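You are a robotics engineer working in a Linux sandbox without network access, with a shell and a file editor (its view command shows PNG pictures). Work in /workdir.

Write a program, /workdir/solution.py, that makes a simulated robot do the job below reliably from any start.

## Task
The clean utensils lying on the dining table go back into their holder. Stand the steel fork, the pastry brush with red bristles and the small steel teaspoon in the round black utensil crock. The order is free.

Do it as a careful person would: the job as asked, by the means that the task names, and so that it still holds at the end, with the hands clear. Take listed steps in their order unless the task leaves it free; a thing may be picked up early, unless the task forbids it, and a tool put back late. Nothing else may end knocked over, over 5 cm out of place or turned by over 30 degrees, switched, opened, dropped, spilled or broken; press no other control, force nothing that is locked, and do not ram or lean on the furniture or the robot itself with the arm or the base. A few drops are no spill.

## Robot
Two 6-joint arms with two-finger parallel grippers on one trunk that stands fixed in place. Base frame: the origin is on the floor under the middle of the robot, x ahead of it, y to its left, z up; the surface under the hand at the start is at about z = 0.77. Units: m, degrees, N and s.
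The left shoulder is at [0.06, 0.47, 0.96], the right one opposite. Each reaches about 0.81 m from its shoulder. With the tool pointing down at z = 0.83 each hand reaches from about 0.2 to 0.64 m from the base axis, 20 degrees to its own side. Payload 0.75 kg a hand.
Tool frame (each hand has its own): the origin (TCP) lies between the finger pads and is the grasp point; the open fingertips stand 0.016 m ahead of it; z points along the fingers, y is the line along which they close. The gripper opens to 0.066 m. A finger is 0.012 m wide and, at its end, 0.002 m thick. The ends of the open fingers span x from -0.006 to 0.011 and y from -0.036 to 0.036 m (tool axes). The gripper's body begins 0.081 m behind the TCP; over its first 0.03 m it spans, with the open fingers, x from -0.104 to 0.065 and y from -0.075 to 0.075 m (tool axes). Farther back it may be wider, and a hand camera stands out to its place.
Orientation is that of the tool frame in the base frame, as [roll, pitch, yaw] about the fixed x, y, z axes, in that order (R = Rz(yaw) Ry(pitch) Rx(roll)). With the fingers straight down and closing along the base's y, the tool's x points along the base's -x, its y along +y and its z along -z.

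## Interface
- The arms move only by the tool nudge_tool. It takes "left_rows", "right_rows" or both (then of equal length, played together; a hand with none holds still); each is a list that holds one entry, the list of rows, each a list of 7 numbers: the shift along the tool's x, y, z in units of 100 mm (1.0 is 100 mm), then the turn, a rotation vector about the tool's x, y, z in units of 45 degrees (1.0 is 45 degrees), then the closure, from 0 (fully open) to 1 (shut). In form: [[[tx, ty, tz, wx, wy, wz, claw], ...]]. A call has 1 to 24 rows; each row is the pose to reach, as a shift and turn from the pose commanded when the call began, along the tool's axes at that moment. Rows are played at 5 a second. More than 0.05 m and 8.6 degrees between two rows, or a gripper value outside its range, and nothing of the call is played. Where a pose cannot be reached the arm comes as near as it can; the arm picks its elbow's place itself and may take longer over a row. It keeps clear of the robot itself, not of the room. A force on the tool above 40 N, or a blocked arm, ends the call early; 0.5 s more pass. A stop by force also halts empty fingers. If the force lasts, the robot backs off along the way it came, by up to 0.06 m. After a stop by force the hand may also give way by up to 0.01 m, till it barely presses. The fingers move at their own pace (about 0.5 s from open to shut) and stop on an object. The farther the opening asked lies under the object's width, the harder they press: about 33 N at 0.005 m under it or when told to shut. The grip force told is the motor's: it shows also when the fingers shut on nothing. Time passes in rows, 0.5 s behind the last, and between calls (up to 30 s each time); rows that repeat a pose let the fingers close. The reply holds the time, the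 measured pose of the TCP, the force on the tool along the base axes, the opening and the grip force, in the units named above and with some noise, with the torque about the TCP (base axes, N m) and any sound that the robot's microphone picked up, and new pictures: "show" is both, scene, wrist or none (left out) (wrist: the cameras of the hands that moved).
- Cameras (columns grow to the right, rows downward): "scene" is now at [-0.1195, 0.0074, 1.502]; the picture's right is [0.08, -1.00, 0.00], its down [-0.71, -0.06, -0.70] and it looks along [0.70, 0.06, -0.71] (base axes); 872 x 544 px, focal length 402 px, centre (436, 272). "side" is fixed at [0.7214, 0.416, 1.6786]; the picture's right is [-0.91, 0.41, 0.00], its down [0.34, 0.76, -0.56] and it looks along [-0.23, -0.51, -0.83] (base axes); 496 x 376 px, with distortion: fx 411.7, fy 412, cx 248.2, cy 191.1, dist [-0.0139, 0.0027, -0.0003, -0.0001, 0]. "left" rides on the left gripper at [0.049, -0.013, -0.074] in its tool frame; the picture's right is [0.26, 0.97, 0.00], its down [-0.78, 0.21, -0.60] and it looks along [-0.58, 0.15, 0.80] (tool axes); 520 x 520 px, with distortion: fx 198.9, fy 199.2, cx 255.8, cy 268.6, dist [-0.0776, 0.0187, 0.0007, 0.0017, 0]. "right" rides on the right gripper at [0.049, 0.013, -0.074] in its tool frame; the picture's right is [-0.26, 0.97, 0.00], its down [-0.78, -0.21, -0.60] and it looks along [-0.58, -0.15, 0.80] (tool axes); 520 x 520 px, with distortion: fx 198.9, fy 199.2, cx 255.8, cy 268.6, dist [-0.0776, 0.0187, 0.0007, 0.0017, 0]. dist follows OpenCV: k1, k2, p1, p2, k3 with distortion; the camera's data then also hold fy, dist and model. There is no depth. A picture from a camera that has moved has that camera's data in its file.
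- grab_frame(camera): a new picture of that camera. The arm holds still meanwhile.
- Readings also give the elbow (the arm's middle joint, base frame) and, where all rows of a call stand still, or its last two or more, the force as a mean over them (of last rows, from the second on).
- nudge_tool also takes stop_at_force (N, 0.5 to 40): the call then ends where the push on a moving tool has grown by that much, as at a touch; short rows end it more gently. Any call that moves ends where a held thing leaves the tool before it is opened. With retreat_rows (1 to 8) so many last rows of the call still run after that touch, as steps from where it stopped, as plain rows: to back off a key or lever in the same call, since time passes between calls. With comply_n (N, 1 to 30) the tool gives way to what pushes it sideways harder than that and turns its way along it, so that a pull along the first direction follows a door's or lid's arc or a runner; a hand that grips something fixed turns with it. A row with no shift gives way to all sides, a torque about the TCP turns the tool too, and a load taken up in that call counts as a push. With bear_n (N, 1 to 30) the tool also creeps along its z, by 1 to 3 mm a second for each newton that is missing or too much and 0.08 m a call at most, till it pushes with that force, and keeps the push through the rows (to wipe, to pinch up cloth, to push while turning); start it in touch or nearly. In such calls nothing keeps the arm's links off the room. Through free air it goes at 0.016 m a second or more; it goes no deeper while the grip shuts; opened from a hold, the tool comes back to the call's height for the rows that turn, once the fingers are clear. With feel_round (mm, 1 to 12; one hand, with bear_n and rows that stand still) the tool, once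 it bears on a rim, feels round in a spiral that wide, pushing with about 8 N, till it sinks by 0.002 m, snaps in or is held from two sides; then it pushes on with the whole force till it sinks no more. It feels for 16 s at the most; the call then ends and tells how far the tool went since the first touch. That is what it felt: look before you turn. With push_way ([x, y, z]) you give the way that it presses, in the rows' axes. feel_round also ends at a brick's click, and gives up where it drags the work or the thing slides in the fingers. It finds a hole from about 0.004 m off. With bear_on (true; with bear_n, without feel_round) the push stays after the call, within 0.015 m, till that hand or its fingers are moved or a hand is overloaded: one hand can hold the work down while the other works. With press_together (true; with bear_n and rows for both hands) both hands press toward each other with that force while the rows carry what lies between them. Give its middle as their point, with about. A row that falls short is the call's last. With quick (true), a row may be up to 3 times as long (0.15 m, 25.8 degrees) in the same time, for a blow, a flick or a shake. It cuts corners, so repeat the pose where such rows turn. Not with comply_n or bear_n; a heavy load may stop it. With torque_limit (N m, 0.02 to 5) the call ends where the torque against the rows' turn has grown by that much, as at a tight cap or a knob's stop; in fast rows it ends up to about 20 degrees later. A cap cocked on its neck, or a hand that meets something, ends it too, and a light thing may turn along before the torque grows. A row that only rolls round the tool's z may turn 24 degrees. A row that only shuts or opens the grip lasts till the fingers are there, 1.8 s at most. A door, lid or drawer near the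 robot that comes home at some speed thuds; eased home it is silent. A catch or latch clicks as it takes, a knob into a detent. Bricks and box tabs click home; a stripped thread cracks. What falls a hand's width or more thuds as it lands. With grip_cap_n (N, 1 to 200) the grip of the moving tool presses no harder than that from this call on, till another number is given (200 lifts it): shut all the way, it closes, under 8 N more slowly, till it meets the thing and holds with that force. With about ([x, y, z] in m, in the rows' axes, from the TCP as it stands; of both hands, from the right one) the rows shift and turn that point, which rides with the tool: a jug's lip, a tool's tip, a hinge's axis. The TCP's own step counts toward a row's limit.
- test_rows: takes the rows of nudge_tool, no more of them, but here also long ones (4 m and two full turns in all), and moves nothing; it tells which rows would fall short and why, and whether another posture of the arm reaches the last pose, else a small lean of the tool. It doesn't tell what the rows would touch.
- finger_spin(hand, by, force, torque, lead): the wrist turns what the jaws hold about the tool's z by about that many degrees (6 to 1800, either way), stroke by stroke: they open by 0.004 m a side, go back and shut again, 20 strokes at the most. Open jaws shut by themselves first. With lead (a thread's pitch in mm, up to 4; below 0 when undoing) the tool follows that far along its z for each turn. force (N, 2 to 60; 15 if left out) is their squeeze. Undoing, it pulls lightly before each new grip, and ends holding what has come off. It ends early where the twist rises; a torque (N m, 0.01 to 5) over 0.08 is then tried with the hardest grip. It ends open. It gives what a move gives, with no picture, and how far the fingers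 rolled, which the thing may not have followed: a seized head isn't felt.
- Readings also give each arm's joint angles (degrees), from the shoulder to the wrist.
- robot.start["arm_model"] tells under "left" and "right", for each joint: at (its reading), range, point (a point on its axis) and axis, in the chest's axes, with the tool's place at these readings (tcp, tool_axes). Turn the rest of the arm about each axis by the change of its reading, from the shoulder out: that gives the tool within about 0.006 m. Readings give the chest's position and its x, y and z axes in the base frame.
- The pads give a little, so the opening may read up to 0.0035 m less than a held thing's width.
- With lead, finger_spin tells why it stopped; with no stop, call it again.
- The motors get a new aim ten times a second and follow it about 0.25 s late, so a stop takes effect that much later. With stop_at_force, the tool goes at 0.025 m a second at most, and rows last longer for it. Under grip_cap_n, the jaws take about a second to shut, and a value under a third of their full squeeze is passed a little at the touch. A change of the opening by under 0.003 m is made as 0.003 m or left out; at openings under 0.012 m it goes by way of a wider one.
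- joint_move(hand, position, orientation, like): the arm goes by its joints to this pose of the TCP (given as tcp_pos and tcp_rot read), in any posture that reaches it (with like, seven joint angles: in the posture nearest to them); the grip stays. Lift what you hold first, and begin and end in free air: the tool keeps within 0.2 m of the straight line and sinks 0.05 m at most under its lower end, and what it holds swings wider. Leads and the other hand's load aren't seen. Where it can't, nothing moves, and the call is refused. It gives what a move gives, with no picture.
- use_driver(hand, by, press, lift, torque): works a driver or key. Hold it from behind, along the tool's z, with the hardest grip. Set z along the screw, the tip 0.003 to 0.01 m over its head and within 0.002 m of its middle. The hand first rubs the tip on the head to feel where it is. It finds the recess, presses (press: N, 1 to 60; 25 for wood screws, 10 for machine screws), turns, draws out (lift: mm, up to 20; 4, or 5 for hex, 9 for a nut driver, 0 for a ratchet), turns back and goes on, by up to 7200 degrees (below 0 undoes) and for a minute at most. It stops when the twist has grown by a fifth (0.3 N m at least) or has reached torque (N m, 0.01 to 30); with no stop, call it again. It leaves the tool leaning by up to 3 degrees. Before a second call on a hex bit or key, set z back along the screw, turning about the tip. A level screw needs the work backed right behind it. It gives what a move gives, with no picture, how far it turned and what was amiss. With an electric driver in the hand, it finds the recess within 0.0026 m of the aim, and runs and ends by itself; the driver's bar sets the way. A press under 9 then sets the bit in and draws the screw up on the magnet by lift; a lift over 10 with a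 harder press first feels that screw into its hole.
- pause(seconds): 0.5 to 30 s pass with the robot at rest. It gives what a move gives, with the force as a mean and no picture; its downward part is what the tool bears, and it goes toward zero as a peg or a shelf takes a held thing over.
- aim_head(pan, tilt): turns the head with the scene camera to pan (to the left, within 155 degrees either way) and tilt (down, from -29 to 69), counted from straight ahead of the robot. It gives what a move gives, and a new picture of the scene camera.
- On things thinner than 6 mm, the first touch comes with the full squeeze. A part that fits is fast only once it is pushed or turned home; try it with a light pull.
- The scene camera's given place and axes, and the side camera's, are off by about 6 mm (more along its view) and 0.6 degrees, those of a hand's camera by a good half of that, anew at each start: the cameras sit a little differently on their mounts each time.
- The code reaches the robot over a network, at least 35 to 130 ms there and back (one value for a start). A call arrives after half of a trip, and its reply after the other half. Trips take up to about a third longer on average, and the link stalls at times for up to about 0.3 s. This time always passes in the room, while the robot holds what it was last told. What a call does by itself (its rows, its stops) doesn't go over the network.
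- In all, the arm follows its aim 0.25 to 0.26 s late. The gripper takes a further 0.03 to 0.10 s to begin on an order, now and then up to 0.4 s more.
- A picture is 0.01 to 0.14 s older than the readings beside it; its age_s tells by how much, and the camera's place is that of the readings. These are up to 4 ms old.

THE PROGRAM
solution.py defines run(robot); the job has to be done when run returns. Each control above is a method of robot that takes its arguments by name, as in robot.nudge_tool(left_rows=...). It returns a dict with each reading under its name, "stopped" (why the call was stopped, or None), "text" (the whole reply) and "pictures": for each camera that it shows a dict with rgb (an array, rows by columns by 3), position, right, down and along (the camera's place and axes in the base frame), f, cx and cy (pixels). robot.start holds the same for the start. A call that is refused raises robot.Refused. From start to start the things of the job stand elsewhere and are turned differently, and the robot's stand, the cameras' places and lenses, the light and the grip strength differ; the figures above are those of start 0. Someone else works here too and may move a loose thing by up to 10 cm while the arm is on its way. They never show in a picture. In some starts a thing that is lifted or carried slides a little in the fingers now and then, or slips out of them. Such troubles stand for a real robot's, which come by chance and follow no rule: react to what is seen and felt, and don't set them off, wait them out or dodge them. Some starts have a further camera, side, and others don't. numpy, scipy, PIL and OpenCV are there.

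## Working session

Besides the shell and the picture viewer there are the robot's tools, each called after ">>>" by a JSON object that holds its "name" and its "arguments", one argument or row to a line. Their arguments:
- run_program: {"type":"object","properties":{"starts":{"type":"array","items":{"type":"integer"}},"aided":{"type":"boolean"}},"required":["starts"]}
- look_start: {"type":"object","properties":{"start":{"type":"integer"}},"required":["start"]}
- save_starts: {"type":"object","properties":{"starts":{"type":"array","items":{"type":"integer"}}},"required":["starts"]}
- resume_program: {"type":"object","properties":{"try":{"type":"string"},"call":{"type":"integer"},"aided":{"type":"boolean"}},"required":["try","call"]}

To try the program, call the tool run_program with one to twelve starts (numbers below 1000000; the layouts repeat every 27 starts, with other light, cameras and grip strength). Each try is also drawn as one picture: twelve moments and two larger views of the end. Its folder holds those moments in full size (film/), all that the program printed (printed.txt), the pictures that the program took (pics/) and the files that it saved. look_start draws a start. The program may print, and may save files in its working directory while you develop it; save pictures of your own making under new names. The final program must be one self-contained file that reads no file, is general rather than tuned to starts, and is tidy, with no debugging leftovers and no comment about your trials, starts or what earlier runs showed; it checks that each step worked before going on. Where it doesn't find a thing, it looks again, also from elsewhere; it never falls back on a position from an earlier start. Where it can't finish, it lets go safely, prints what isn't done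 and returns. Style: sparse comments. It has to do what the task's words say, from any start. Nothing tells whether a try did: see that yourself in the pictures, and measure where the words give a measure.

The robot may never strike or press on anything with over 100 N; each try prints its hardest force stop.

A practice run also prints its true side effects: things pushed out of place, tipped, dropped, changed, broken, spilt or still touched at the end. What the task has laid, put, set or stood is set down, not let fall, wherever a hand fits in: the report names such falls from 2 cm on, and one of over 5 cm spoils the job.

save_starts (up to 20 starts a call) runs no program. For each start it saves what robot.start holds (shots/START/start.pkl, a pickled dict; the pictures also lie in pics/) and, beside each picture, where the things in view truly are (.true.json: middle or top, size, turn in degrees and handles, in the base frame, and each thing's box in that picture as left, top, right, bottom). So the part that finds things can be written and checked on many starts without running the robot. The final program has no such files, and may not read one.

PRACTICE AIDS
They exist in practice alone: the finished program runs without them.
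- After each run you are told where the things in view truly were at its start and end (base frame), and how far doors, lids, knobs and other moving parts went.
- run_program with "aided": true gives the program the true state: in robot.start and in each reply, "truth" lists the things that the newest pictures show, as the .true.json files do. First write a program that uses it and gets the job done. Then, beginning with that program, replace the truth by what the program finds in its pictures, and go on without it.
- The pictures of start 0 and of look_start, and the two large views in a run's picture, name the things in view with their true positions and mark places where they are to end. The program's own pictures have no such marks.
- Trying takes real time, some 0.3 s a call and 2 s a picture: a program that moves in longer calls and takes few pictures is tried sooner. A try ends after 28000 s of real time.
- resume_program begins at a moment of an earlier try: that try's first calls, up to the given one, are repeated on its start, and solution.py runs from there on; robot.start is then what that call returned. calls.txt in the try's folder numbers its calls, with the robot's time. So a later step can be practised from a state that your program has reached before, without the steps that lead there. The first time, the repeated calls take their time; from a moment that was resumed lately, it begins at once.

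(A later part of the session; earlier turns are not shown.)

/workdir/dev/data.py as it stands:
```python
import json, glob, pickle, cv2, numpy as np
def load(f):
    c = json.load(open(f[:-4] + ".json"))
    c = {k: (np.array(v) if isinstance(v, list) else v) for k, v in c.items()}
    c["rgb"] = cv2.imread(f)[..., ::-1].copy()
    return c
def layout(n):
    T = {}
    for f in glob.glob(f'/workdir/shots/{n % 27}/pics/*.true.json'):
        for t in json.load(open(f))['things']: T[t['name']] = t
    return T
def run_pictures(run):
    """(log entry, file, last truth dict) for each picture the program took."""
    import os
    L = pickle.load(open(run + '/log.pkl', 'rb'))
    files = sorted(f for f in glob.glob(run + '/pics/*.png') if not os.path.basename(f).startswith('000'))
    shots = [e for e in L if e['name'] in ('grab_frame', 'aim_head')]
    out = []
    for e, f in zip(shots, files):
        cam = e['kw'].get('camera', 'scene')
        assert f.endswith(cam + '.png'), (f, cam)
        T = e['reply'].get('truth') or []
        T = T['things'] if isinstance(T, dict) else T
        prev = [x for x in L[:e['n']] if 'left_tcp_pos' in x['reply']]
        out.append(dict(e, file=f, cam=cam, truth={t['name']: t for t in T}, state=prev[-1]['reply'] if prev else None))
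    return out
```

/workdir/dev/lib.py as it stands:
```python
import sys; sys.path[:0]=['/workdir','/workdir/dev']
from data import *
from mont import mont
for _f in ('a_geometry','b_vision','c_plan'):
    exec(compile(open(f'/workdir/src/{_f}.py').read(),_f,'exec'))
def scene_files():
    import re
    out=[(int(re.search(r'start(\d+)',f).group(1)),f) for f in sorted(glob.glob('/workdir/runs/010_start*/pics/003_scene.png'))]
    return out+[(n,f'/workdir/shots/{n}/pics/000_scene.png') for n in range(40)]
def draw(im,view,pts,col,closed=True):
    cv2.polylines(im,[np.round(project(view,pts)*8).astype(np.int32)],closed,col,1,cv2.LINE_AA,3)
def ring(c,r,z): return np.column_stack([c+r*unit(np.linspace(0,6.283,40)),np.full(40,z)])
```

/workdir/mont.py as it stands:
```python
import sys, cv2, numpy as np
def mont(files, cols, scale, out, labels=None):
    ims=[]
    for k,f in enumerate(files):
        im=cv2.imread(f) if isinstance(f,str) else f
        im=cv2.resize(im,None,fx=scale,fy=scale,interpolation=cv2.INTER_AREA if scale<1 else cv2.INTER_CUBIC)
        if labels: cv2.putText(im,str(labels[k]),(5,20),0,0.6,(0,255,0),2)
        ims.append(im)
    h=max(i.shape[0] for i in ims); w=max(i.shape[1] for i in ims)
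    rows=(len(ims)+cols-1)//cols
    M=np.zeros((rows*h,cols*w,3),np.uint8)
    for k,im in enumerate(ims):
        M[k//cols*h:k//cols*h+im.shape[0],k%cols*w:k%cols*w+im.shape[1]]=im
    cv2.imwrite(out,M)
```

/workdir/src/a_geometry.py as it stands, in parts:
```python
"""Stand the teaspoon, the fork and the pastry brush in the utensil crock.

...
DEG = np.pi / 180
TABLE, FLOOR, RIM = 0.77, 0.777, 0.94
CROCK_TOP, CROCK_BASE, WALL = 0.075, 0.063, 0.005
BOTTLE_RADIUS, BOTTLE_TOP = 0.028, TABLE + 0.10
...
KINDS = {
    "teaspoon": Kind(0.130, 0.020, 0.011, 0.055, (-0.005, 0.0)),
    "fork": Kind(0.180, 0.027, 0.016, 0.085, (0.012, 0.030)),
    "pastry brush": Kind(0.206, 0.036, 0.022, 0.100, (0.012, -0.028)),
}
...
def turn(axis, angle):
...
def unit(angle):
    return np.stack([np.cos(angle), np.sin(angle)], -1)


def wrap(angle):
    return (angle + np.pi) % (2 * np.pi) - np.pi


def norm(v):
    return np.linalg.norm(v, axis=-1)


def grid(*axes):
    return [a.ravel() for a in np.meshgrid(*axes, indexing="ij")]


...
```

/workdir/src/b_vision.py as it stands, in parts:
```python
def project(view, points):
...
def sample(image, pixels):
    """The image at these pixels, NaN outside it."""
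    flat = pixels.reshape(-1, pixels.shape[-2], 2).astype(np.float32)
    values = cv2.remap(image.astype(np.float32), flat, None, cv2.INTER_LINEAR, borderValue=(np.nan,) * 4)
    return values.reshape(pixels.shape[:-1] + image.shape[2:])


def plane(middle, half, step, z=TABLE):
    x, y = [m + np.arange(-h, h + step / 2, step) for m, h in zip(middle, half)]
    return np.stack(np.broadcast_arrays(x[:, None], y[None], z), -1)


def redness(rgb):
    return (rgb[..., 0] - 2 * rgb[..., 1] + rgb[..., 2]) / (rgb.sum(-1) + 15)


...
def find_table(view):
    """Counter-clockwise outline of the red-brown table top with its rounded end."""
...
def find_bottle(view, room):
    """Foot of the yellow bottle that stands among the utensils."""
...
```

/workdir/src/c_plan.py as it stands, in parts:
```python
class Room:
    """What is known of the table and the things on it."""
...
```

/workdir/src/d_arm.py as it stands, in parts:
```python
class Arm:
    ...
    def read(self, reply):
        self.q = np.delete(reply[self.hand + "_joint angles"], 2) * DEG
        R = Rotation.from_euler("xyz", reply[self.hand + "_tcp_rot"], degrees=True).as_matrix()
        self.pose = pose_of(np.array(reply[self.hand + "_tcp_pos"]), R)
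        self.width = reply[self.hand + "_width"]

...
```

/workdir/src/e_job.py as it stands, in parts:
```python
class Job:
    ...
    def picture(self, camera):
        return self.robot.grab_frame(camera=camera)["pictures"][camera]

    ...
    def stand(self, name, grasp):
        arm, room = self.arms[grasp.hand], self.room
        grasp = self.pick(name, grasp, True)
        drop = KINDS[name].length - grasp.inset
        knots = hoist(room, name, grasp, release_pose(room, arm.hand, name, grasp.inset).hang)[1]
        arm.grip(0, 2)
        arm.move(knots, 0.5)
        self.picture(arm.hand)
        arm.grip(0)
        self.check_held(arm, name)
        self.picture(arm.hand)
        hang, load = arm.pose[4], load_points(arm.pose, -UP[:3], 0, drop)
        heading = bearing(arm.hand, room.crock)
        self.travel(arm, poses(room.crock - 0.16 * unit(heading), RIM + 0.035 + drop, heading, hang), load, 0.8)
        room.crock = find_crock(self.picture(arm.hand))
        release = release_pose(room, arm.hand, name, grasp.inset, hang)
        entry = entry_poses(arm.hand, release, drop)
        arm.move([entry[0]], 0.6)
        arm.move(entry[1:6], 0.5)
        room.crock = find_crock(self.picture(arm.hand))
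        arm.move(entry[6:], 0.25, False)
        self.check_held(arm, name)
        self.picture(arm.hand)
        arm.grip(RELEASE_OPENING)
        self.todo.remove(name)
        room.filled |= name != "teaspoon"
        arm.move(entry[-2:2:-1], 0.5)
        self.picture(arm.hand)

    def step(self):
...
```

View /workdir/tmp/m.png

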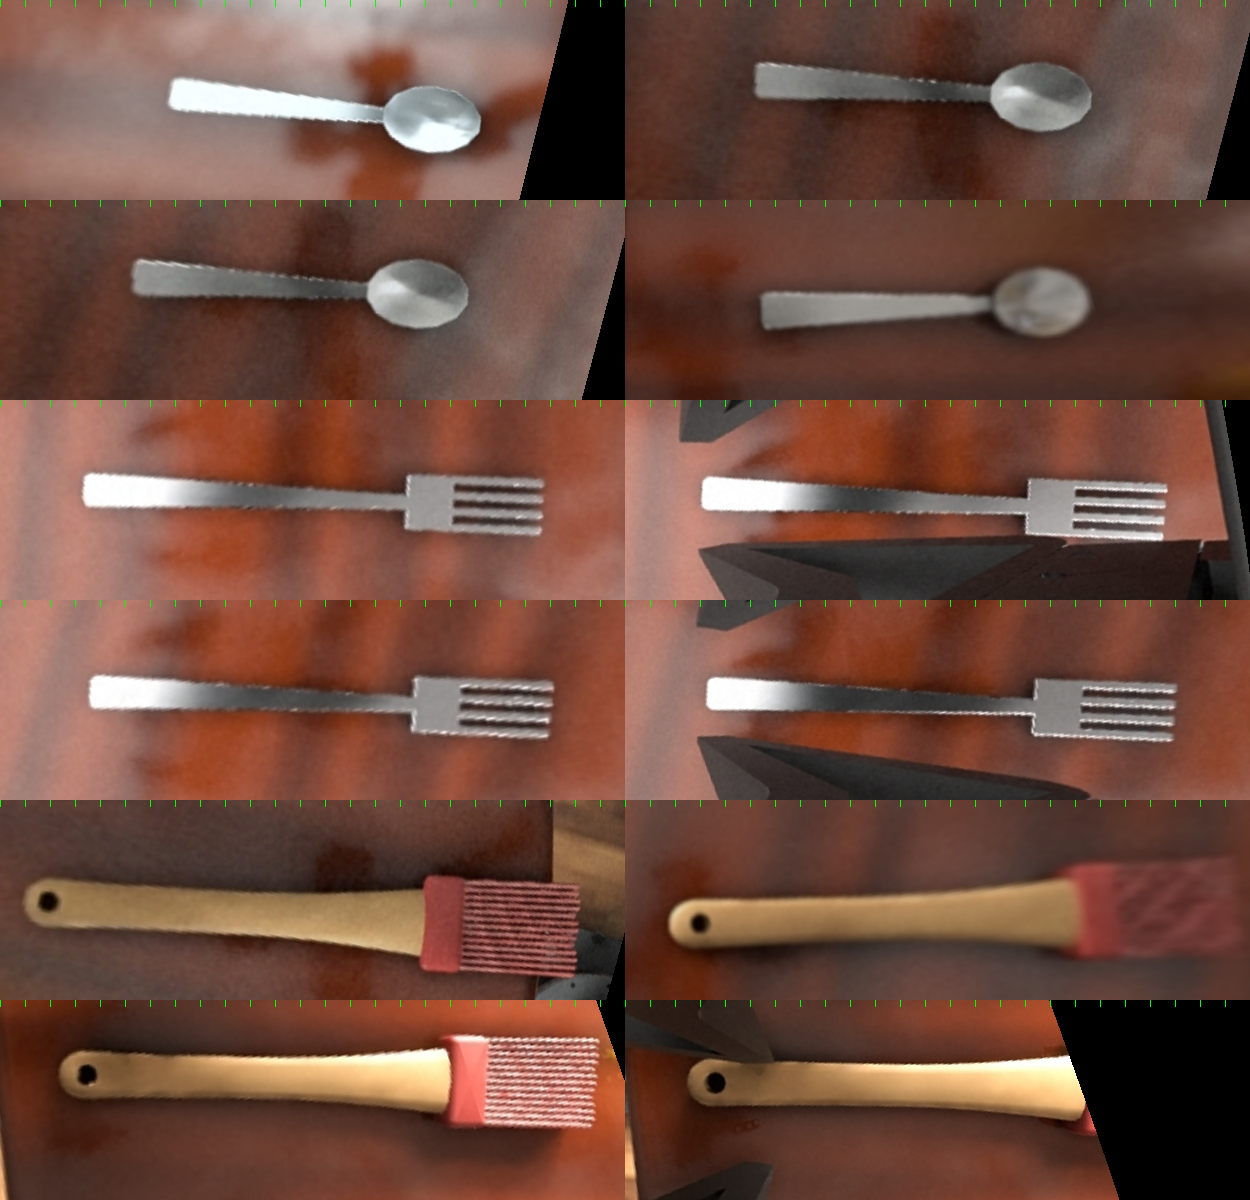

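```bash
cd /workdir; mkdir -p old; cp -r src old/src1; cat > src/b2_find.py <<'E'


def shades(view):
    """Log brightness and redness of a picture, NaN where the hand's own fingers stand."""
    rgb = cv2.GaussianBlur(view["rgb"].astype(np.float32), (0, 0), 0.7)
    maps = np.dstack([np.log(rgb.mean(-1) + 8), redness(rgb)])
    for finger in view.get("fingers", ()):
        mask = cv2.fillConvexPoly(np.zeros(rgb.shape[:2], np.uint8), cv2.convexHull(project(view, finger).astype(np.int32)), 1)
        maps[cv2.dilate(mask, np.ones((11, 11))) > 0] = np.nan
    return maps


def edge_strength(step, red=False):
    """How much an inside-minus-outside step looks like a utensil's edge on the wood, from 0 to 1."""
    tint = np.abs(step[..., 1]) if red else np.maximum(-step[..., 1], 0)
    e = np.abs(step[..., 0]) / 0.3 + tint / 0.05
    return np.nan_to_num(e * e / (1 + e * e), nan=UNSEEN)


UNSEEN = 0.2
OUTLINES = {
    "teaspoon": ((0, 0.090, 0.095, 0.102, 0.110, 0.119, 0.126, 0.130), (6.7, 3.2, 7.8, 11.7, 13, 11.7, 7.8, 0.5)),
    "fork": ((0, 0.125, 0.126, 0.180), (6.7, 3.5, 11, 11)),
    "pastry brush": ((0, 0.003, 0.010, 0.060, 0.100, 0.146, 0.147, 0.206), (1, 6.5, 9.3, 8.6, 9.3, 13, 18, 18)),
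}


def half_width(name, s):
    return np.interp(s, *OUTLINES[name]) / 1000


def search_table(view, maps, names, middle, half, yaws, step=0.002):
    """For each utensil, the rough places (x, y, yaw) where both of its long edges show."""
    points = plane(middle, (half + 0.11,) * 2, step, TABLE + 0.004)
    flat = sample(maps, project(view, points))
    size, rim = len(flat), round(0.11 / step)
    centre = np.full(2, (size - 1) / 2)
    found = {name: [] for name in names}
    for yaw in yaws:
        spin = turn(2, yaw)[:2, :2]
        warp = np.column_stack([spin[::-1], centre - spin[::-1] @ centre])
        turned = cv2.warpAffine(flat, warp, (size, size), flags=cv2.WARP_INVERSE_MAP | cv2.INTER_LINEAR, borderValue=(np.nan,) * 4)
        steps = turned[:-2] - turned[2:]
        upper, lower = [cv2.dilate(edge_strength(s), np.ones((2, 1))) for s in (steps, -steps)]
        for name, way in itertools.product(names, (1, -1)):
            s = np.linspace(0.006, KINDS[name].length - 0.008, 16)
            columns, rows = np.round(np.array([way * (s - KINDS[name].length / 2), half_width(name, s)]) / step).astype(int)
            score = sum(np.minimum(upper[rim - 1 + r:size - rim - 1 + r, rim + c:size - rim + c], lower[rim - 1 - r:size - rim - 1 - r, rim + c:size - rim + c]) for c, r in zip(columns, rows)) / len(s)
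            for _ in range(3):
                r, c = np.unravel_index(score.argmax(), score.shape)
                found[name].append((score[r, c], *(middle + step * spin @ ([c + rim, r + rim - 0.5] - centre)), yaw + np.pi * (way < 0)))
                score[max(r - 8, 0):r + 9, max(c - 40, 0):c + 41] = 0
    return {name: np.array(sorted(found[name], reverse=True)) for name in names}
E
cat > tmp/v2.py <<'E'
exec(open('/workdir/dev/lib.py').read())
exec(open('/workdir/src/b2_find.py').read())
import time
for n,f in scene_files()[:12]:
    v=load(f); T=layout(n); t0=time.time()
    maps=shades(v)
    out=find_table(v); room=Room(out,None,None)
    mask=np.zeros(maps.shape[:2],np.uint8); o=out.copy(); o[:,0]=np.minimum(o[:,0],0.9); o[:,0]-=0.02*(o[:,0]<0.8)
    cv2.fillPoly(mask,[project(v,np.insert(o,2,TABLE,-1)).astype(np.int32)],1); maps[mask==0]=np.nan
    t0=time.time()
    F=search_table(v,maps,list(KINDS),np.array([0.55,0.05]),0.45,np.arange(0,180,4)*DEG)
    s='%d %.1fs '%(n,time.time()-t0)
    for k,c in F.items():
        d=norm(c[:,1:3]-T[k]['centre'][:2]); a=np.abs(wrap(c[:,3]-T[k]['yaw']*DEG))/DEG
        ok=(d<0.04)&(a<10); i=np.argmax(ok)
        far=np.min([norm(c[:,1:3]-T[j]['centre'][:2]) for j in KINDS],0)>0.07
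        s+='| %s rank %d %.2f top %.2f clutter %.2f '%(k[:2],i if ok.any() else -1,c[i,0],c[0,0],c[far,0].max())
    print(s)
E
python3 tmp/v2.py
```

```text
1 0.8s | te rank 4 0.58 top 0.84 clutter 0.58 | fo rank 0 0.83 top 0.83 clutter 0.44 | pa rank 1 0.59 top 0.60 clutter 0.52 
10 0.8s | te rank 3 0.74 top 0.83 clutter 0.68 | fo rank 0 0.82 top 0.82 clutter 0.62 | pa rank 0 0.70 top 0.70 clutter 0.51 
11 0.8s | te rank 7 0.80 top 0.87 clutter 0.87 | fo rank 0 0.80 top 0.80 clutter 0.77 | pa rank 0 0.61 top 0.61 clutter 0.51 
12 0.8s | te rank 3 0.71 top 0.87 clutter 0.63 | fo rank 0 0.88 top 0.88 clutter 0.52 | pa rank 0 0.60 top 0.60 clutter 0.50 
13 0.8s | te rank 0 0.88 top 0.88 clutter 0.63 | fo rank 0 0.85 top 0.85 clutter 0.60 | pa rank 0 0.74 top 0.74 clutter 0.54 
2 0.8s | te rank 2 0.84 top 0.87 clutter 0.66 | fo rank 0 0.88 top 0.88 clutter 0.54 | pa rank 0 0.71 top 0.71 clutter 0.45 
3 0.7s | te rank 2 0.75 top 0.82 clutter 0.74 | fo rank 0 0.82 top 0.82 clutter 0.71 | pa rank 0 0.70 top 0.70 clutter 0.39 
4 0.7s | te rank 2 0.79 top 0.85 clutter 0.63 | fo rank 0 0.85 top 0.85 clutter 0.52 | pa rank 0 0.71 top 0.71 clutter 0.49 
5 0.8s | te rank 5 0.68 top 0.81 clutter 0.67 | fo rank 0 0.81 top 0.81 clutter 0.63 | pa rank 0 0.77 top 0.77 clutter 0.69 
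6 0.8s | te rank 0 0.75 top 0.75 clutter 0.47 | fo rank 0 0.71 top 0.71 clutter 0.41 | pa rank 0 0.59 top 0.59 clutter 0.54 
7 0.7s | te rank 4 0.65 top 0.85 clutter 0.62 | fo rank 0 0.86 top 0.86 clutter 0.48 | pa rank 0 0.65 top 0.65 clutter 0.48 
8 0.8s | te rank 1 0.77 top 0.82 clutter 0.74 | fo rank 0 0.82 top 0.82 clutter 0.69 | pa rank 0 0.71 top 0.71 clutter 0.58 
```

```bash
cd /workdir; cat > tmp/v3.py <<'E'
exec(open('/workdir/dev/lib.py').read())
exec(open('/workdir/src/b2_find.py').read())
ims=[]
for n,f in [x for x in scene_files()[:12] if x[0] in (11,3,5,1)]:
    v=load(f); T=layout(n)
    P=plane((0.55,0.05),(0.25,0.33),0.0013)[::-1,::-1]
    px=project(v,P); rgb=np.nan_to_num(sample(v['rgb'],px)); m=np.nan_to_num(sample(shades(v),px))
    ims.append(rgb[...,::-1].astype(np.uint8))
    ims.append(np.dstack([np.clip((m[...,1]+0.05)*900,0,255)]*3).astype(np.uint8))
    b=cv2.GaussianBlur(rgb,(0,0),1.3); sat=(b[...,0]-b[...,2])/(b.sum(-1)+15)
    ims.append(np.dstack([np.clip((sat+0.05)*600,0,255)]*3).astype(np.uint8))
mont(ims,3,1,'tmp/m.png')
E
python3 tmp/v3.py
```

```text
(no output)
```

View /workdir/tmp/m.png

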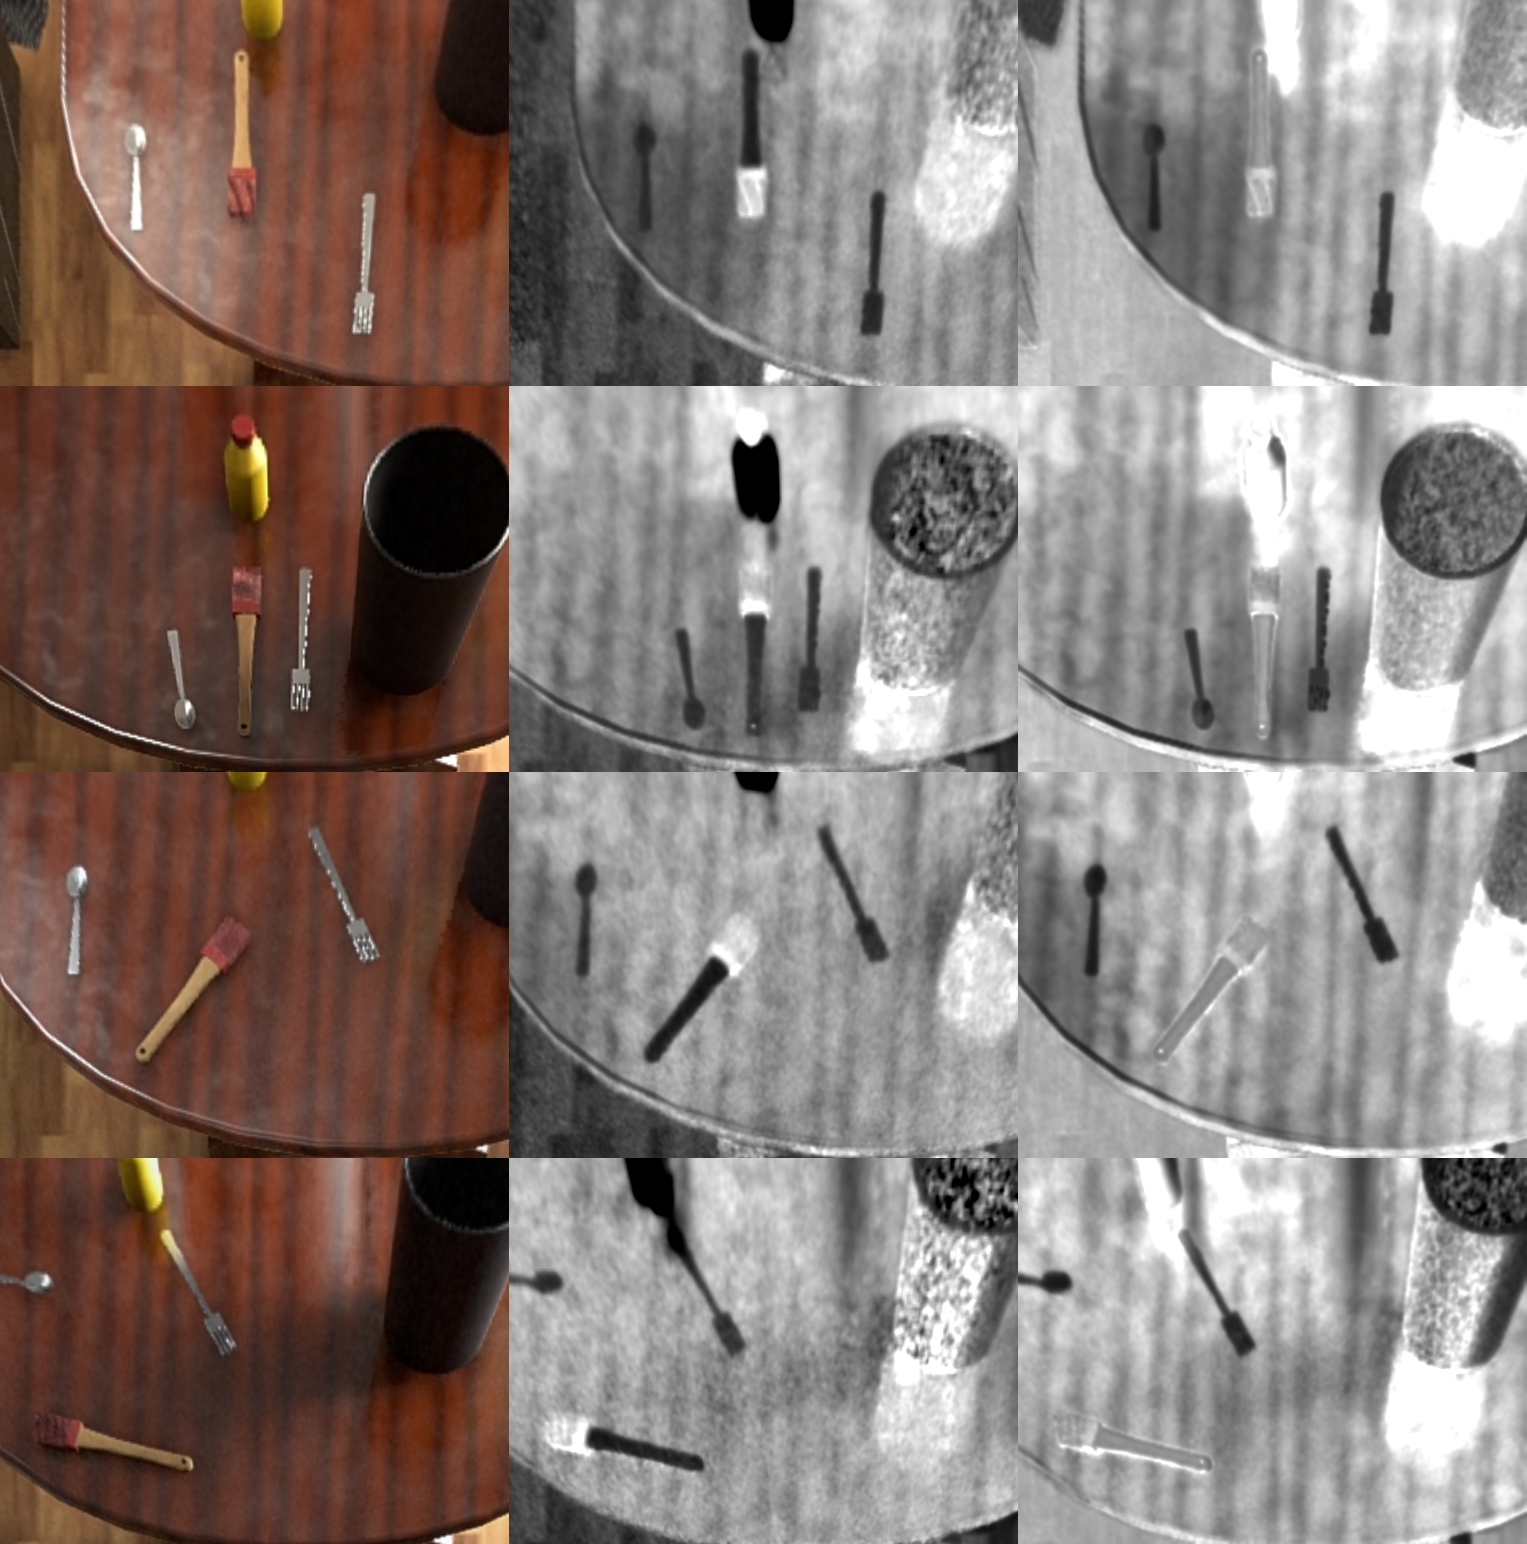

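```bash
cd /workdir; cat > src/b2_find.py <<'E'


def blank_out(maps, view, solid, margin):
    """Mark the pixels of a convex solid as unseen."""
    hull = cv2.convexHull(np.clip(project(view, solid), -3000, 3000).astype(np.int32))
    mask = cv2.fillConvexPoly(np.zeros(maps.shape[:2], np.uint8), hull, 1)
    maps[cv2.dilate(mask, np.ones((2 * margin + 1,) * 2)) > 0] = np.nan


def shades(view):
    """Log brightness, redness and warmth of a picture, NaN where the hand's own fingers stand."""
    rgb = cv2.GaussianBlur(view["rgb"].astype(np.float32), (0, 0), 0.7)
    maps = np.dstack([np.log(rgb.mean(-1) + 8), redness(rgb), (rgb[..., 0] - rgb[..., 2]) / (rgb.sum(-1) + 15)])
    for finger in view.get("fingers", ()):
        blank_out(maps, view, finger, 5)
    return maps


def across_outline(view, maps, outline, reach):
    """The maps so many pixels inside and outside closed outlines that run clockwise in the picture."""
    pixels = project(view, outline)
    tangent = np.roll(pixels, -1, -2) - np.roll(pixels, 1, -2)
    inward = tangent[..., ::-1] * [-1, 1] / (norm(tangent)[..., None] + 1e-9)
    return sample(maps, pixels + reach * inward), sample(maps, pixels - reach * inward)


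def saturate(contrast, unseen):
    return np.nan_to_num(contrast ** 2 / (1 + contrast ** 2), nan=unseen)


def climb(score, start, steps, rounds):
    """Pattern search for the parameters with the highest score."""
    moves = np.column_stack(grid(*[(0, -1, 1)] * len(start))) * steps
    best = np.array(start, float)
    for _ in range(rounds):
        for _ in range(6):
            scores = score(best + moves)
            best = best + moves[scores.argmax()]
            if scores.argmax() == 0:
                break
        moves = moves / 2
    return best, scores.max()


def crock_outline(view, places):
    """The crock's silhouette, for rim centres (x, y, z)."""
    towards = view["position"] - places[:, None]
    taper = (CROCK_TOP - CROCK_BASE) / (RIM - TABLE)
    edge = np.arccos(np.minimum((CROCK_TOP + taper * towards[..., 2]) / norm(towards[..., :2]), 1))
    share = np.linspace(0, 1, 40)
    angle = np.hstack([edge + share * 2 * (np.pi - edge), edge * np.concatenate([-np.ones(8), np.linspace(-1, 1, 10), np.ones(8)])])
    depth = np.concatenate([np.zeros(40), np.linspace(0.1, 0.9, 8), np.ones(10), np.linspace(0.9, 0.1, 8)]) * (RIM - TABLE) * (edge > 0)
    flat = (CROCK_TOP - taper * depth)[..., None] * unit(angle + np.arctan2(towards[..., 1], towards[..., 0]))
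    return (places[:, None] + np.dstack([flat, -depth]))[:, ::-1]


def find_crock(view, middle, half):
    """The middle of the rim of the dark crock near this place, and how well its outline shows."""
    maps = shades(view)

    def score(places, reach):
        inside, outside = across_outline(view, maps, crock_outline(view, places), reach)
        return saturate(np.maximum(outside - inside, 0)[..., 0] / 0.4, 0.15).mean(-1)

    places = plane(middle, half, 0.01, RIM).reshape(-1, 3)
    wide = 0.012 * view["f"] / norm(view["position"] - [*middle, RIM])
    place, _ = climb(lambda p: score(p, wide), places[score(places, wide).argmax()], 0.004, 1)
    return climb(lambda p: score(p, max(wide / 4, 2)), place, 0.003, 3)


OUTLINES = {
    "teaspoon": ((0, 0.090, 0.095, 0.102, 0.110, 0.119, 0.126, 0.130), (6.7, 3.2, 7.8, 11.7, 13, 11.7, 7.8, 0.5)),
    "fork": ((0, 0.125, 0.126, 0.180), (6.7, 3.5, 11, 11)),
    "pastry brush": ((0, 0.003, 0.010, 0.060, 0.100, 0.146, 0.147, 0.206), (1, 6.5, 9.3, 8.6, 9.3, 13, 18, 18)),
}


def outline_of(name):
    """Evenly spaced points round the utensil: along it from the middle, and across it."""
    s, half = OUTLINES[name] / np.array([[1], [1000]])
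    corners = np.column_stack([np.r_[s, s[::-1], 0] - s[-1] / 2, np.r_[half, -half[::-1], half[0]]])
    way = np.append(0, np.cumsum(norm(np.diff(corners, axis=0) * [1, 2])))
    return np.column_stack([np.interp(np.linspace(0, way[-1], 100, False), way, c) for c in corners.T])


def utensil_contrast(step, red=False):
    """How much an inside-minus-outside step looks like a utensil's edge on the wood."""
    tint = np.where(red, 0.7 * np.abs(step[..., 1]), np.maximum(-step[..., 1], 0))
    return np.abs(step[..., 0]) / LUM + tint / TINT


LUM, TINT = 0.6, 0.05


def search_table(view, maps, names, middle, half, yaws, step=0.002):
    """For each utensil, rough places (score, x, y, yaw) where both of its long edges show, best first."""
    flat = sample(maps, project(view, plane(middle, (half + 0.11,) * 2, step, TABLE + 0.004)))
    size, rim = len(flat), round(0.11 / step)
    centre, inner = np.full(2, (size - 1) / 2), size - 2 * rim
    found = {name: [] for name in names}
    for yaw in yaws:
        spin = turn(2, yaw)[:2, :2]
        warp = np.column_stack([spin[::-1], centre - spin[::-1] @ centre])
        turned = cv2.warpAffine(flat, warp, (size, size), flags=cv2.WARP_INVERSE_MAP | cv2.INTER_LINEAR, borderValue=(np.nan,) * 4)
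        steps = turned[:-3] - turned[3:]
        upper, lower = [saturate(utensil_contrast(s), 0.15) for s in (steps, -steps)]
        for name, way in itertools.product(names, (1, -1)):
            length = KINDS[name].length
            s = np.linspace(0.006, length - 0.008, 16)
            offsets = np.round(np.column_stack([way * (s - length / 2), np.interp(s, *OUTLINES[name]) / 1000]) / step).astype(int)
            score = sum(np.minimum(upper[rim - 2 + r:, rim + c:][:inner, :inner], lower[rim - 2 - r:, rim + c:][:inner, :inner]) for c, r in offsets)
            for _ in range(3):
                r, c = np.unravel_index(score.argmax(), score.shape)
                found[name].append((score[r, c] / len(s), *(middle + step * spin @ ([c + rim, r + rim - 0.5] - centre)), yaw + np.pi * (way < 0)))
                score[max(r - 8, 0):r + 9, max(c - 40, 0):c + 41] = 0
    return {name: np.array(sorted(found[name], reverse=True)) for name in names}


Lying = namedtuple("Lying", "middle yaw score")


def fit_utensil(view, maps, name, guess, z=TABLE):
    """Fit place, turn and apparent size of the utensil's outline to the edges in the picture."""
    local = outline_of(name)
    red = (local[:, 0] > 0.044) & (name == "pastry brush")

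    def score(fits, reach):
        x, y, yaw, scale = fits.T
        flat = np.column_stack([x, y])[:, None] + scale[:, None, None] * local @ turn(2, -yaw)[:, :2, :2]
        inside, outside = across_outline(view, maps, np.insert(flat, 2, z + 0.004, -1), reach)
        return saturate(utensil_contrast(inside - outside, red), 0.3).mean(-1) - 3 * (scale - 1) ** 2

    fit, best = climb(lambda f: score(f, 1.5), [*guess, 1], [0.003, 0.003, 2 * DEG, 0.03], 3)
    return Lying(fit[:2], fit[2], best), fit[3]
E
cat > tmp/v2.py <<'E'
exec(open('/workdir/dev/lib.py').read())
exec(open('/workdir/src/b2_find.py').read())
import time
if len(sys.argv)>1: LUM,TINT=map(float,sys.argv[1:3])
for n,f in scene_files()[:12]:
    v=load(f); T=layout(n); t0=time.time()
    maps=shades(v)
    out=find_table(v); room=Room(out,None,None); t0=time.time()
    c,cs=find_crock(v,(0.62,0),(0.26,0.55)); b=find_bottle(v,room)
    s='%d %.1fs crock %s %.2f '%(n,time.time()-t0,np.round((c-[*T['utensil crock']['centre'][:2],RIM])*1000),cs)
    blank_out(maps,v,crock_outline(v,c[None])[0],3)
    blank_out(maps,v,np.vstack([ring(b,0.025,TABLE),ring(b,0.025,BOTTLE_TOP)]),1)
    mask=np.zeros(maps.shape[:2],np.uint8); o=out.copy(); o[:,0]=np.minimum(o[:,0],0.9); 
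    cv2.fillPoly(mask,[project(v,np.insert(o,2,TABLE,-1)).astype(np.int32)],1); maps[cv2.erode(mask,np.ones((5,5)))==0]=np.nan
    F=search_table(v,maps,list(KINDS),np.array([0.55,0.05]),0.45,np.arange(0,180,4)*DEG)
    for k,c in F.items():
        keep=[]
        for x in c:
            if len(keep)<12 and all(norm(x[1:3]-y[1:3])>0.03 or abs(wrap(x[3]-y[3]))>0.3 for y in keep): keep.append(x)
        fits=[fit_utensil(v,maps,k,x[1:])[0] for x in keep]
        c=np.array(sorted([(f.score,*f.middle,f.yaw) for f in fits],reverse=True))
        d=norm(c[:,1:3]-T[k]['centre'][:2]); a=np.abs(wrap(c[:,3]-T[k]['yaw']*DEG))/DEG
        ok=(d<0.04)&(a<10); i=np.argmax(ok); flip=(d<0.06)&(a>160)
        far=np.min([norm(c[:,1:3]-T[j]['centre'][:2]) for j in KINDS],0)>0.07
        s+='| %s r%d %.2f fl %.2f oth %.2f cl %.2f '%(k[:2],i if ok.any() else -1,c[i,0],c[flip,0].max(initial=0),c[~far&~ok&~flip,0].max(initial=0),c[far,0].max(initial=0))
    print(s,'%.1fs'%(time.time()-t0))
E
python3 tmp/v2.py
```

```text
1 0.2s crock [  9.   5. -13.] 0.71 | te r4 0.64 fl 0.49 oth 0.77 cl 0.43 | fo r0 0.87 fl 0.68 oth 0.57 cl 0.45 | pa r0 0.75 fl 0.00 oth 0.72 cl 0.44  1.5s
10 0.2s crock [ 18.  -2. -20.] 0.72 | te r0 0.84 fl 0.63 oth 0.79 cl 0.54 | fo r0 0.86 fl 0.57 oth 0.71 cl 0.53 | pa r0 0.79 fl 0.66 oth 0.57 cl 0.47  1.5s
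11 0.2s crock [11.  3. -4.] 0.71 | te r0 0.85 fl 0.69 oth 0.79 cl 0.45 | fo r0 0.86 fl 0.58 oth 0.56 cl 0.40 | pa r1 0.63 fl 0.00 oth 0.68 cl 0.47  1.5s
12 0.1s crock [ 27.  11. -18.] 0.64 | te r0 0.85 fl 0.74 oth 0.74 cl 0.46 | fo r0 0.78 fl 0.60 oth 0.67 cl 0.43 | pa r0 0.72 fl 0.55 oth 0.58 cl 0.41  1.4s
13 0.2s crock [ 14.  -8. -24.] 0.72 | te r0 0.90 fl 0.71 oth 0.83 cl 0.52 | fo r0 0.86 fl 0.60 oth 0.68 cl 0.48 | pa r0 0.82 fl 0.67 oth 0.63 cl 0.47  1.4s
2 0.1s crock [7. 7. 2.] 0.80 | te r0 0.90 fl 0.79 oth 0.79 cl 0.48 | fo r0 0.90 fl 0.71 oth 0.69 cl 0.40 | pa r0 0.75 fl 0.61 oth 0.68 cl 0.43  1.5s
3 0.2s crock [ 48. -37. -16.] 0.65 | te r0 0.83 fl 0.68 oth 0.80 cl 0.44 | fo r0 0.87 fl 0.63 oth 0.69 cl 0.45 | pa r1 0.72 fl 0.64 oth 0.76 cl 0.53  1.5s
4 0.2s crock [ 22.  -5. -29.] 0.75 | te r0 0.82 fl 0.72 oth 0.81 cl 0.00 | fo r0 0.76 fl 0.61 oth 0.58 cl 0.51 | pa r0 0.72 fl 0.48 oth 0.61 cl 0.48  1.4s
5 0.2s crock [ 18.   7. -30.] 0.72 | te r0 0.86 fl 0.79 oth 0.80 cl 0.54 | fo r0 0.87 fl 0.73 oth 0.66 cl 0.56 | pa r0 0.77 fl 0.58 oth 0.70 cl 0.50  1.6s
6 0.1s crock [ 16.  -1. -10.] 0.74 | te r0 0.85 fl 0.77 oth 0.73 cl 0.48 | fo r0 0.78 fl 0.60 oth 0.65 cl 0.48 | pa r0 0.75 fl 0.50 oth 0.61 cl 0.50  1.5s
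7 0.2s crock [ 13.  -8. -19.] 0.76 | te r4 0.73 fl 0.62 oth 0.78 cl 0.44 | fo r0 0.88 fl 0.65 oth 0.65 cl 0.43 | pa r0 0.80 fl 0.58 oth 0.70 cl 0.44  1.6s
8 0.2s crock [23. -8. -8.] 0.64 | te r0 0.88 fl 0.79 oth 0.81 cl 0.50 | fo r0 0.87 fl 0.64 oth 0.72 cl 0.51 | pa r0 0.79 fl 0.69 oth 0.77 cl 0.46  1.4s
```

```bash
cd /workdir; cat > tmp/v4.py <<'E'
exec(open('/workdir/dev/lib.py').read())
exec(open('/workdir/src/b2_find.py').read())
ims=[]
for n,f in scene_files()[:12]:
    if n not in (3,12,8,4): continue
    v=load(f); T=layout(n)
    c,cs=find_crock(v,(0.62,0),(0.26,0.55))
    k=3; w=dict(v,f=v['f']*k,cx=v['cx']*k+1,cy=v['cy']*k+1); w.pop('fy',None)
    im=cv2.resize((255*(v['rgb'][...,::-1]/255.)**0.6).astype(np.uint8),None,fx=k,fy=k,interpolation=cv2.INTER_CUBIC)
    draw(im,w,crock_outline(v,c[None])[0],(0,255,0))
    p=project(w,c-[0,0,0.07]).astype(int); ims.append(im[p[1]-190:p[1]+190,p[0]-190:p[0]+190])
for run,ns in (('013_start108',None),('013_start119',None),('013_start125',None),('013_start112',None)):
    l=[p for p in run_pictures('runs/'+run) if p['where']=='stand>picture' and 'utensil crock' in p['truth'] and norm(np.array(p['state']['right_tcp_pos'][:2])-p['truth']['utensil crock']['centre'][:2])<0.08]
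    for p in l[:6:3]:
        v=load(p['file']); t=np.array(p['truth']['utensil crock']['centre'][:2])
        c,cs=find_crock(v,t,(0.05,0.05)); print(run,p['n'],np.round((c-[*t,RIM])*1000),cs)
        im=(255*(v['rgb'][...,::-1]/255.)**0.6).astype(np.uint8).copy(); draw(im,v,crock_outline(v,c[None])[0],(0,255,0))
        ims.append(cv2.resize(im,(380,380),interpolation=cv2.INTER_AREA))
mont(ims,4,1,'tmp/m.png')
E
python3 tmp/v4.py
```

```text
013_start108 52 [  6.  -7. -18.] 0.5351722
013_start119 55 [ 71. -44.  -6.] 0.22017048
013_start119 138 [  5. -21. -20.] 0.4303327
013_start125 87 [  1.   5. -18.] 0.22815678
013_start125 116 [ 8. -4. -6.] 0.50133425
013_start112 71 [ 2.  3. -5.] 0.57848847
013_start112 118 [  1.   3. -11.] 0.76593375
```

View /workdir/tmp/m.png

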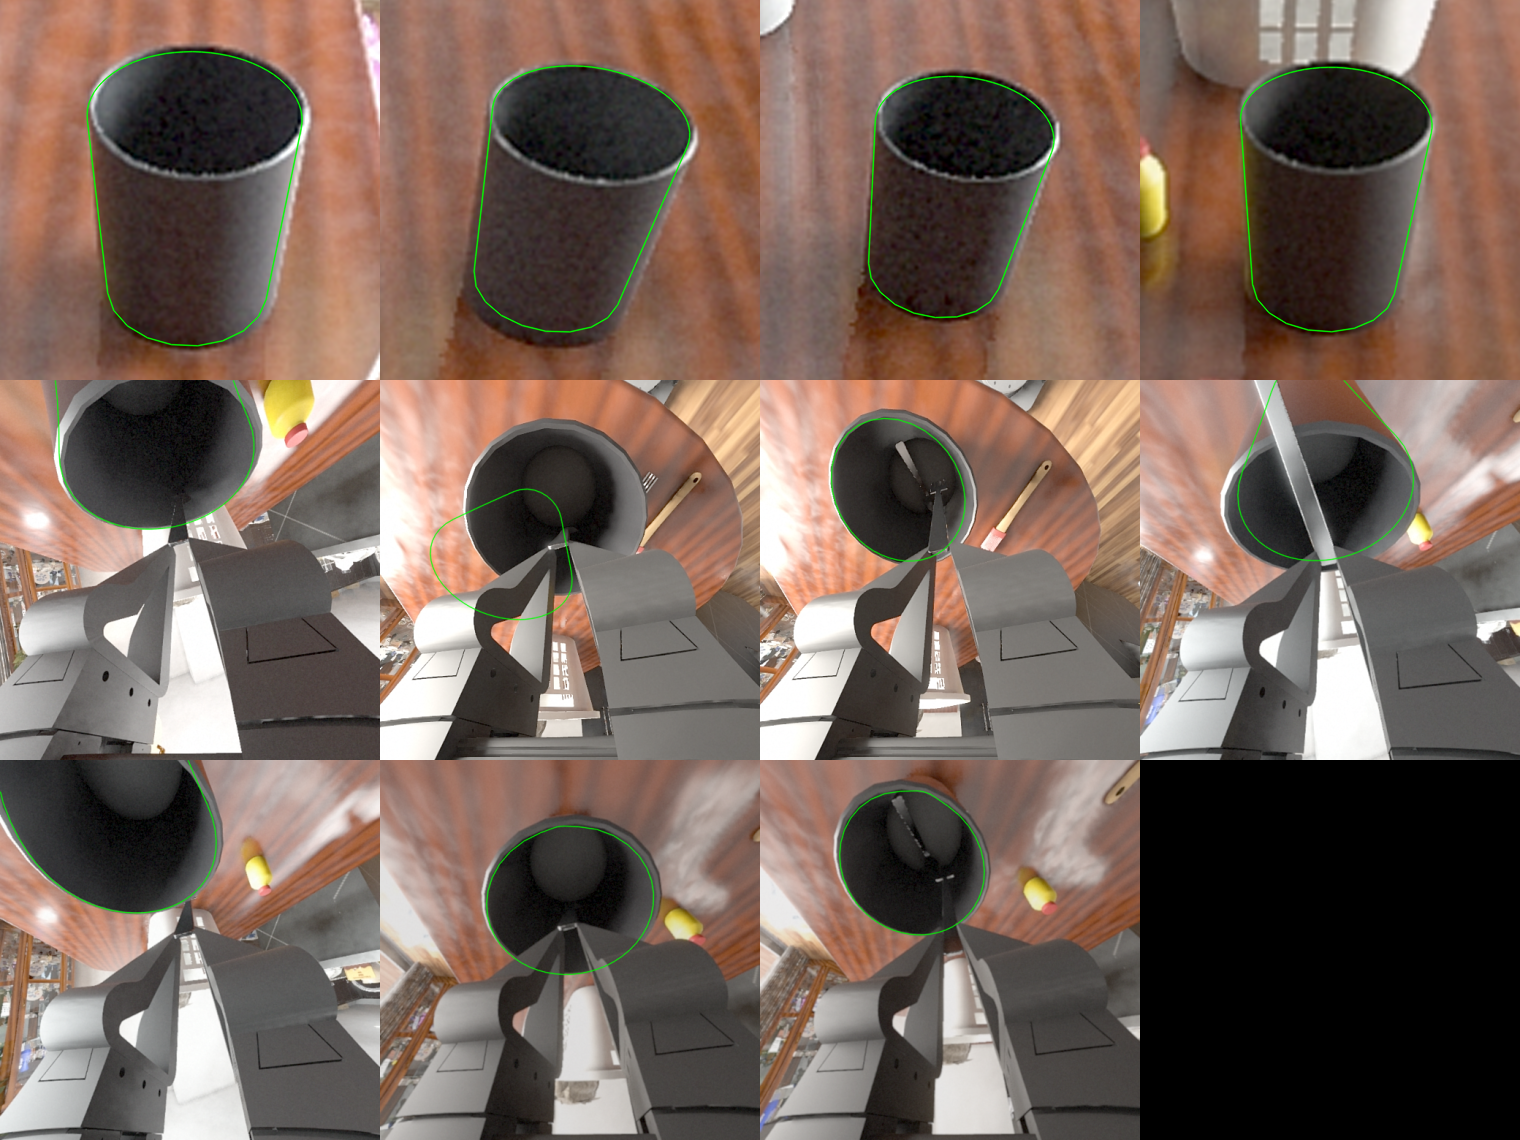

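```bash
cd /workdir; python3 - <<'E'
import re
s=open('src/b2_find.py').read()
a=s.index('def crock_outline'); b=s.index('OUTLINES =')
s=s[:a]+'''def circle(centre, radius, angle=np.linspace(2 * np.pi, 0, 48, False)):
    """Points round a level circle, clockwise from above."""
    return np.asarray(centre)[..., None, :] + radius * np.insert(unit(angle), 2, 0, -1)


def find_crock(view, middle, half):
    """The middle of the crock's dark mouth near this place, and how well it shows."""
    maps = shades(view)
    pixel = norm(view["position"] - [*middle, RIM]) / view["f"]

    def darker(outline, reach):
        inside, outside = across_outline(view, maps, outline, reach)
        return saturate(np.maximum(outside - inside, 0)[..., 0] / 0.5, 0.15)

    def score(places, reach):
        mouth = darker(circle(places, MOUTH), reach).mean(-1)
        if pixel < 0.0015:
            return mouth
        towards = view["position"] - places
        side = np.arctan2(towards[:, 1:2], towards[:, :1]) + np.linspace(85, -85, 12) * DEG
        wall = circle(places - [0, 0, RIM - TABLE], CROCK_BASE, side)
        upper = circle(places - [0, 0, 0.02], CROCK_TOP, side[:, [0, -1]])
        outline = np.concatenate([np.linspace(upper[:, 0], wall[:, 0], 8, False, axis=1), wall, np.linspace(wall[:, -1], upper[:, 1], 9, axis=1)[:, 1:]], 1)
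        return 0.6 * mouth + 0.4 * darker(outline, reach + 1)[:, 1:-1].mean(-1) - 200 * (places[:, 2] - RIM) ** 2

    places = plane(middle, half, 0.008, RIM).reshape(-1, 3)
    place, _ = climb(lambda p: score(p, 0.008 / pixel), places[score(places, 0.008 / pixel).argmax()], 0.003, 1)
    return climb(lambda p: score(p, max(0.0022 / pixel, 1.2)), place, 0.002, 3)


'''+s[b:]
s=s.replace('''    maps = np.dstack([np.log(rgb.mean(-1) + 8), redness(rgb), (rgb[..., 0] - rgb[..., 2]) / (rgb.sum(-1) + 15)])
''','''    maps = np.dstack([np.log(rgb.mean(-1) + 8), redness(rgb), (rgb[..., 0] - rgb[..., 2]) / (rgb.sum(-1) + 15)])
    spread = cv2.morphologyEx(maps[..., :2], cv2.MORPH_GRADIENT, np.ones((7, 7))) @ np.float32([1 / LUM, 1 / TINT])
    maps = np.dstack([maps, cv2.blur(spread, (5, 5))])
''')
s=s.replace('''        return saturate(utensil_contrast(inside - outside, red), 0.3).mean(-1) - 3 * (scale - 1) ** 2
''','''        share = utensil_contrast(inside - outside, red) / (FLOOR_C + (inside + outside)[..., 3] / 2)
        return np.nan_to_num(share, nan=0.15).mean(-1) - 2 * (scale - 1) ** 2
''')
s=s.replace('LUM, TINT = 0.6, 0.05','LUM, TINT, FLOOR_C = 0.6, 0.05, 1.0\nMOUTH=0.070')
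open('src/b2_find.py','w').write(s)
s=open('tmp/v2.py').read()
s=s.replace("LUM,TINT=map(float,sys.argv[1:3])","LUM,TINT,FLOOR_C=map(float,sys.argv[1:4])\nCROCK_BASE=0.068")
s=s.replace("crock_outline(v,c[None])[0],3)","np.vstack([circle(c,CROCK_TOP),circle([*c[:2],TABLE],CROCK_BASE)]),3)")
s=s.replace("s+='| %s r%d","s+=str(np.round((c[i,1:3]-T[k]['centre'][:2])*1000)) if k=='fork' else ''\n        s+='| %s r%d")
open('tmp/v2.py','w').write(s)
E
python3 tmp/v2.py
```

```text
1 0.3s crock [ 0.  5. -2.] 0.65 | te r2 0.48 fl 0.36 oth 0.51 cl 0.27 [-2.  9.]| fo r0 0.58 fl 0.42 oth 0.36 cl 0.30 | pa r0 0.48 fl 0.00 oth 0.48 cl 0.31  1.7s
10 0.2s crock [ 9. -1. -5.] 0.70 | te r0 0.54 fl 0.37 oth 0.49 cl 0.31 [4. 2.]| fo r0 0.57 fl 0.36 oth 0.38 cl 0.30 | pa r0 0.48 fl 0.41 oth 0.35 cl 0.32  1.6s
11 0.2s crock [11.  3.  3.] 0.71 | te r0 0.60 fl 0.44 oth 0.51 cl 0.27 [8. 4.]| fo r0 0.58 fl 0.38 oth 0.38 cl 0.31 | pa r2 0.40 fl 0.34 oth 0.46 cl 0.37  1.6s
12 0.3s crock [10.  9.  0.] 0.65 | te r0 0.56 fl 0.43 oth 0.53 cl 0.26 [ 8. 11.]| fo r0 0.54 fl 0.40 oth 0.36 cl 0.27 | pa r0 0.44 fl 0.37 oth 0.41 cl 0.33  1.7s
13 0.2s crock [-6. -2. -2.] 0.69 | te r0 0.63 fl 0.43 oth 0.52 cl 0.25 [-10.  -2.]| fo r0 0.59 fl 0.39 oth 0.40 cl 0.29 | pa r0 0.54 fl 0.47 oth 0.38 cl 0.27  1.5s
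2 0.2s crock [10.  3.  5.] 0.67 | te r0 0.61 fl 0.48 oth 0.53 cl 0.31 [4. 6.]| fo r0 0.61 fl 0.42 oth 0.41 cl 0.27 | pa r0 0.48 fl 0.40 oth 0.41 cl 0.29  1.6s
3 0.2s crock [ 15. -26.   7.] 0.62 | te r0 0.54 fl 0.42 oth 0.47 cl 0.25 [ 21. -19.]| fo r0 0.55 fl 0.37 oth 0.39 cl 0.28 | pa r0 0.45 fl 0.38 oth 0.38 cl 0.33  1.6s
4 0.2s crock [ 3. -1. -6.] 0.69 | te r0 0.55 fl 0.46 oth 0.50 cl 0.00 [-4.  2.]| fo r0 0.49 fl 0.39 oth 0.38 cl 0.27 | pa r0 0.47 fl 0.30 oth 0.36 cl 0.35  1.6s
5 0.3s crock [ 1.  9. -9.] 0.67 | te r0 0.51 fl 0.46 oth 0.48 cl 0.26 [-15.   8.]| fo r0 0.53 fl 0.38 oth 0.38 cl 0.30 | pa r0 0.51 fl 0.41 oth 0.36 cl 0.29  1.7s
6 0.2s crock [5. 0. 2.] 0.64 | te r0 0.59 fl 0.51 oth 0.51 cl 0.27 [1. 2.]| fo r0 0.57 fl 0.42 oth 0.39 cl 0.27 | pa r0 0.48 fl 0.30 oth 0.41 cl 0.31  1.7s
7 0.2s crock [ 6. -5. -6.] 0.73 | te r1 0.51 fl 0.37 oth 0.53 cl 0.34 [-3. -4.]| fo r0 0.61 fl 0.37 oth 0.41 cl 0.29 | pa r0 0.54 fl 0.44 oth 0.45 cl 0.31  1.6s
8 0.2s crock [18. -9.  1.] 0.63 | te r0 0.57 fl 0.47 oth 0.53 cl 0.22 [ 9. -9.]| fo r0 0.59 fl 0.41 oth 0.44 cl 0.24 | pa r0 0.50 fl 0.45 oth 0.44 cl 0.36  1.5s
```

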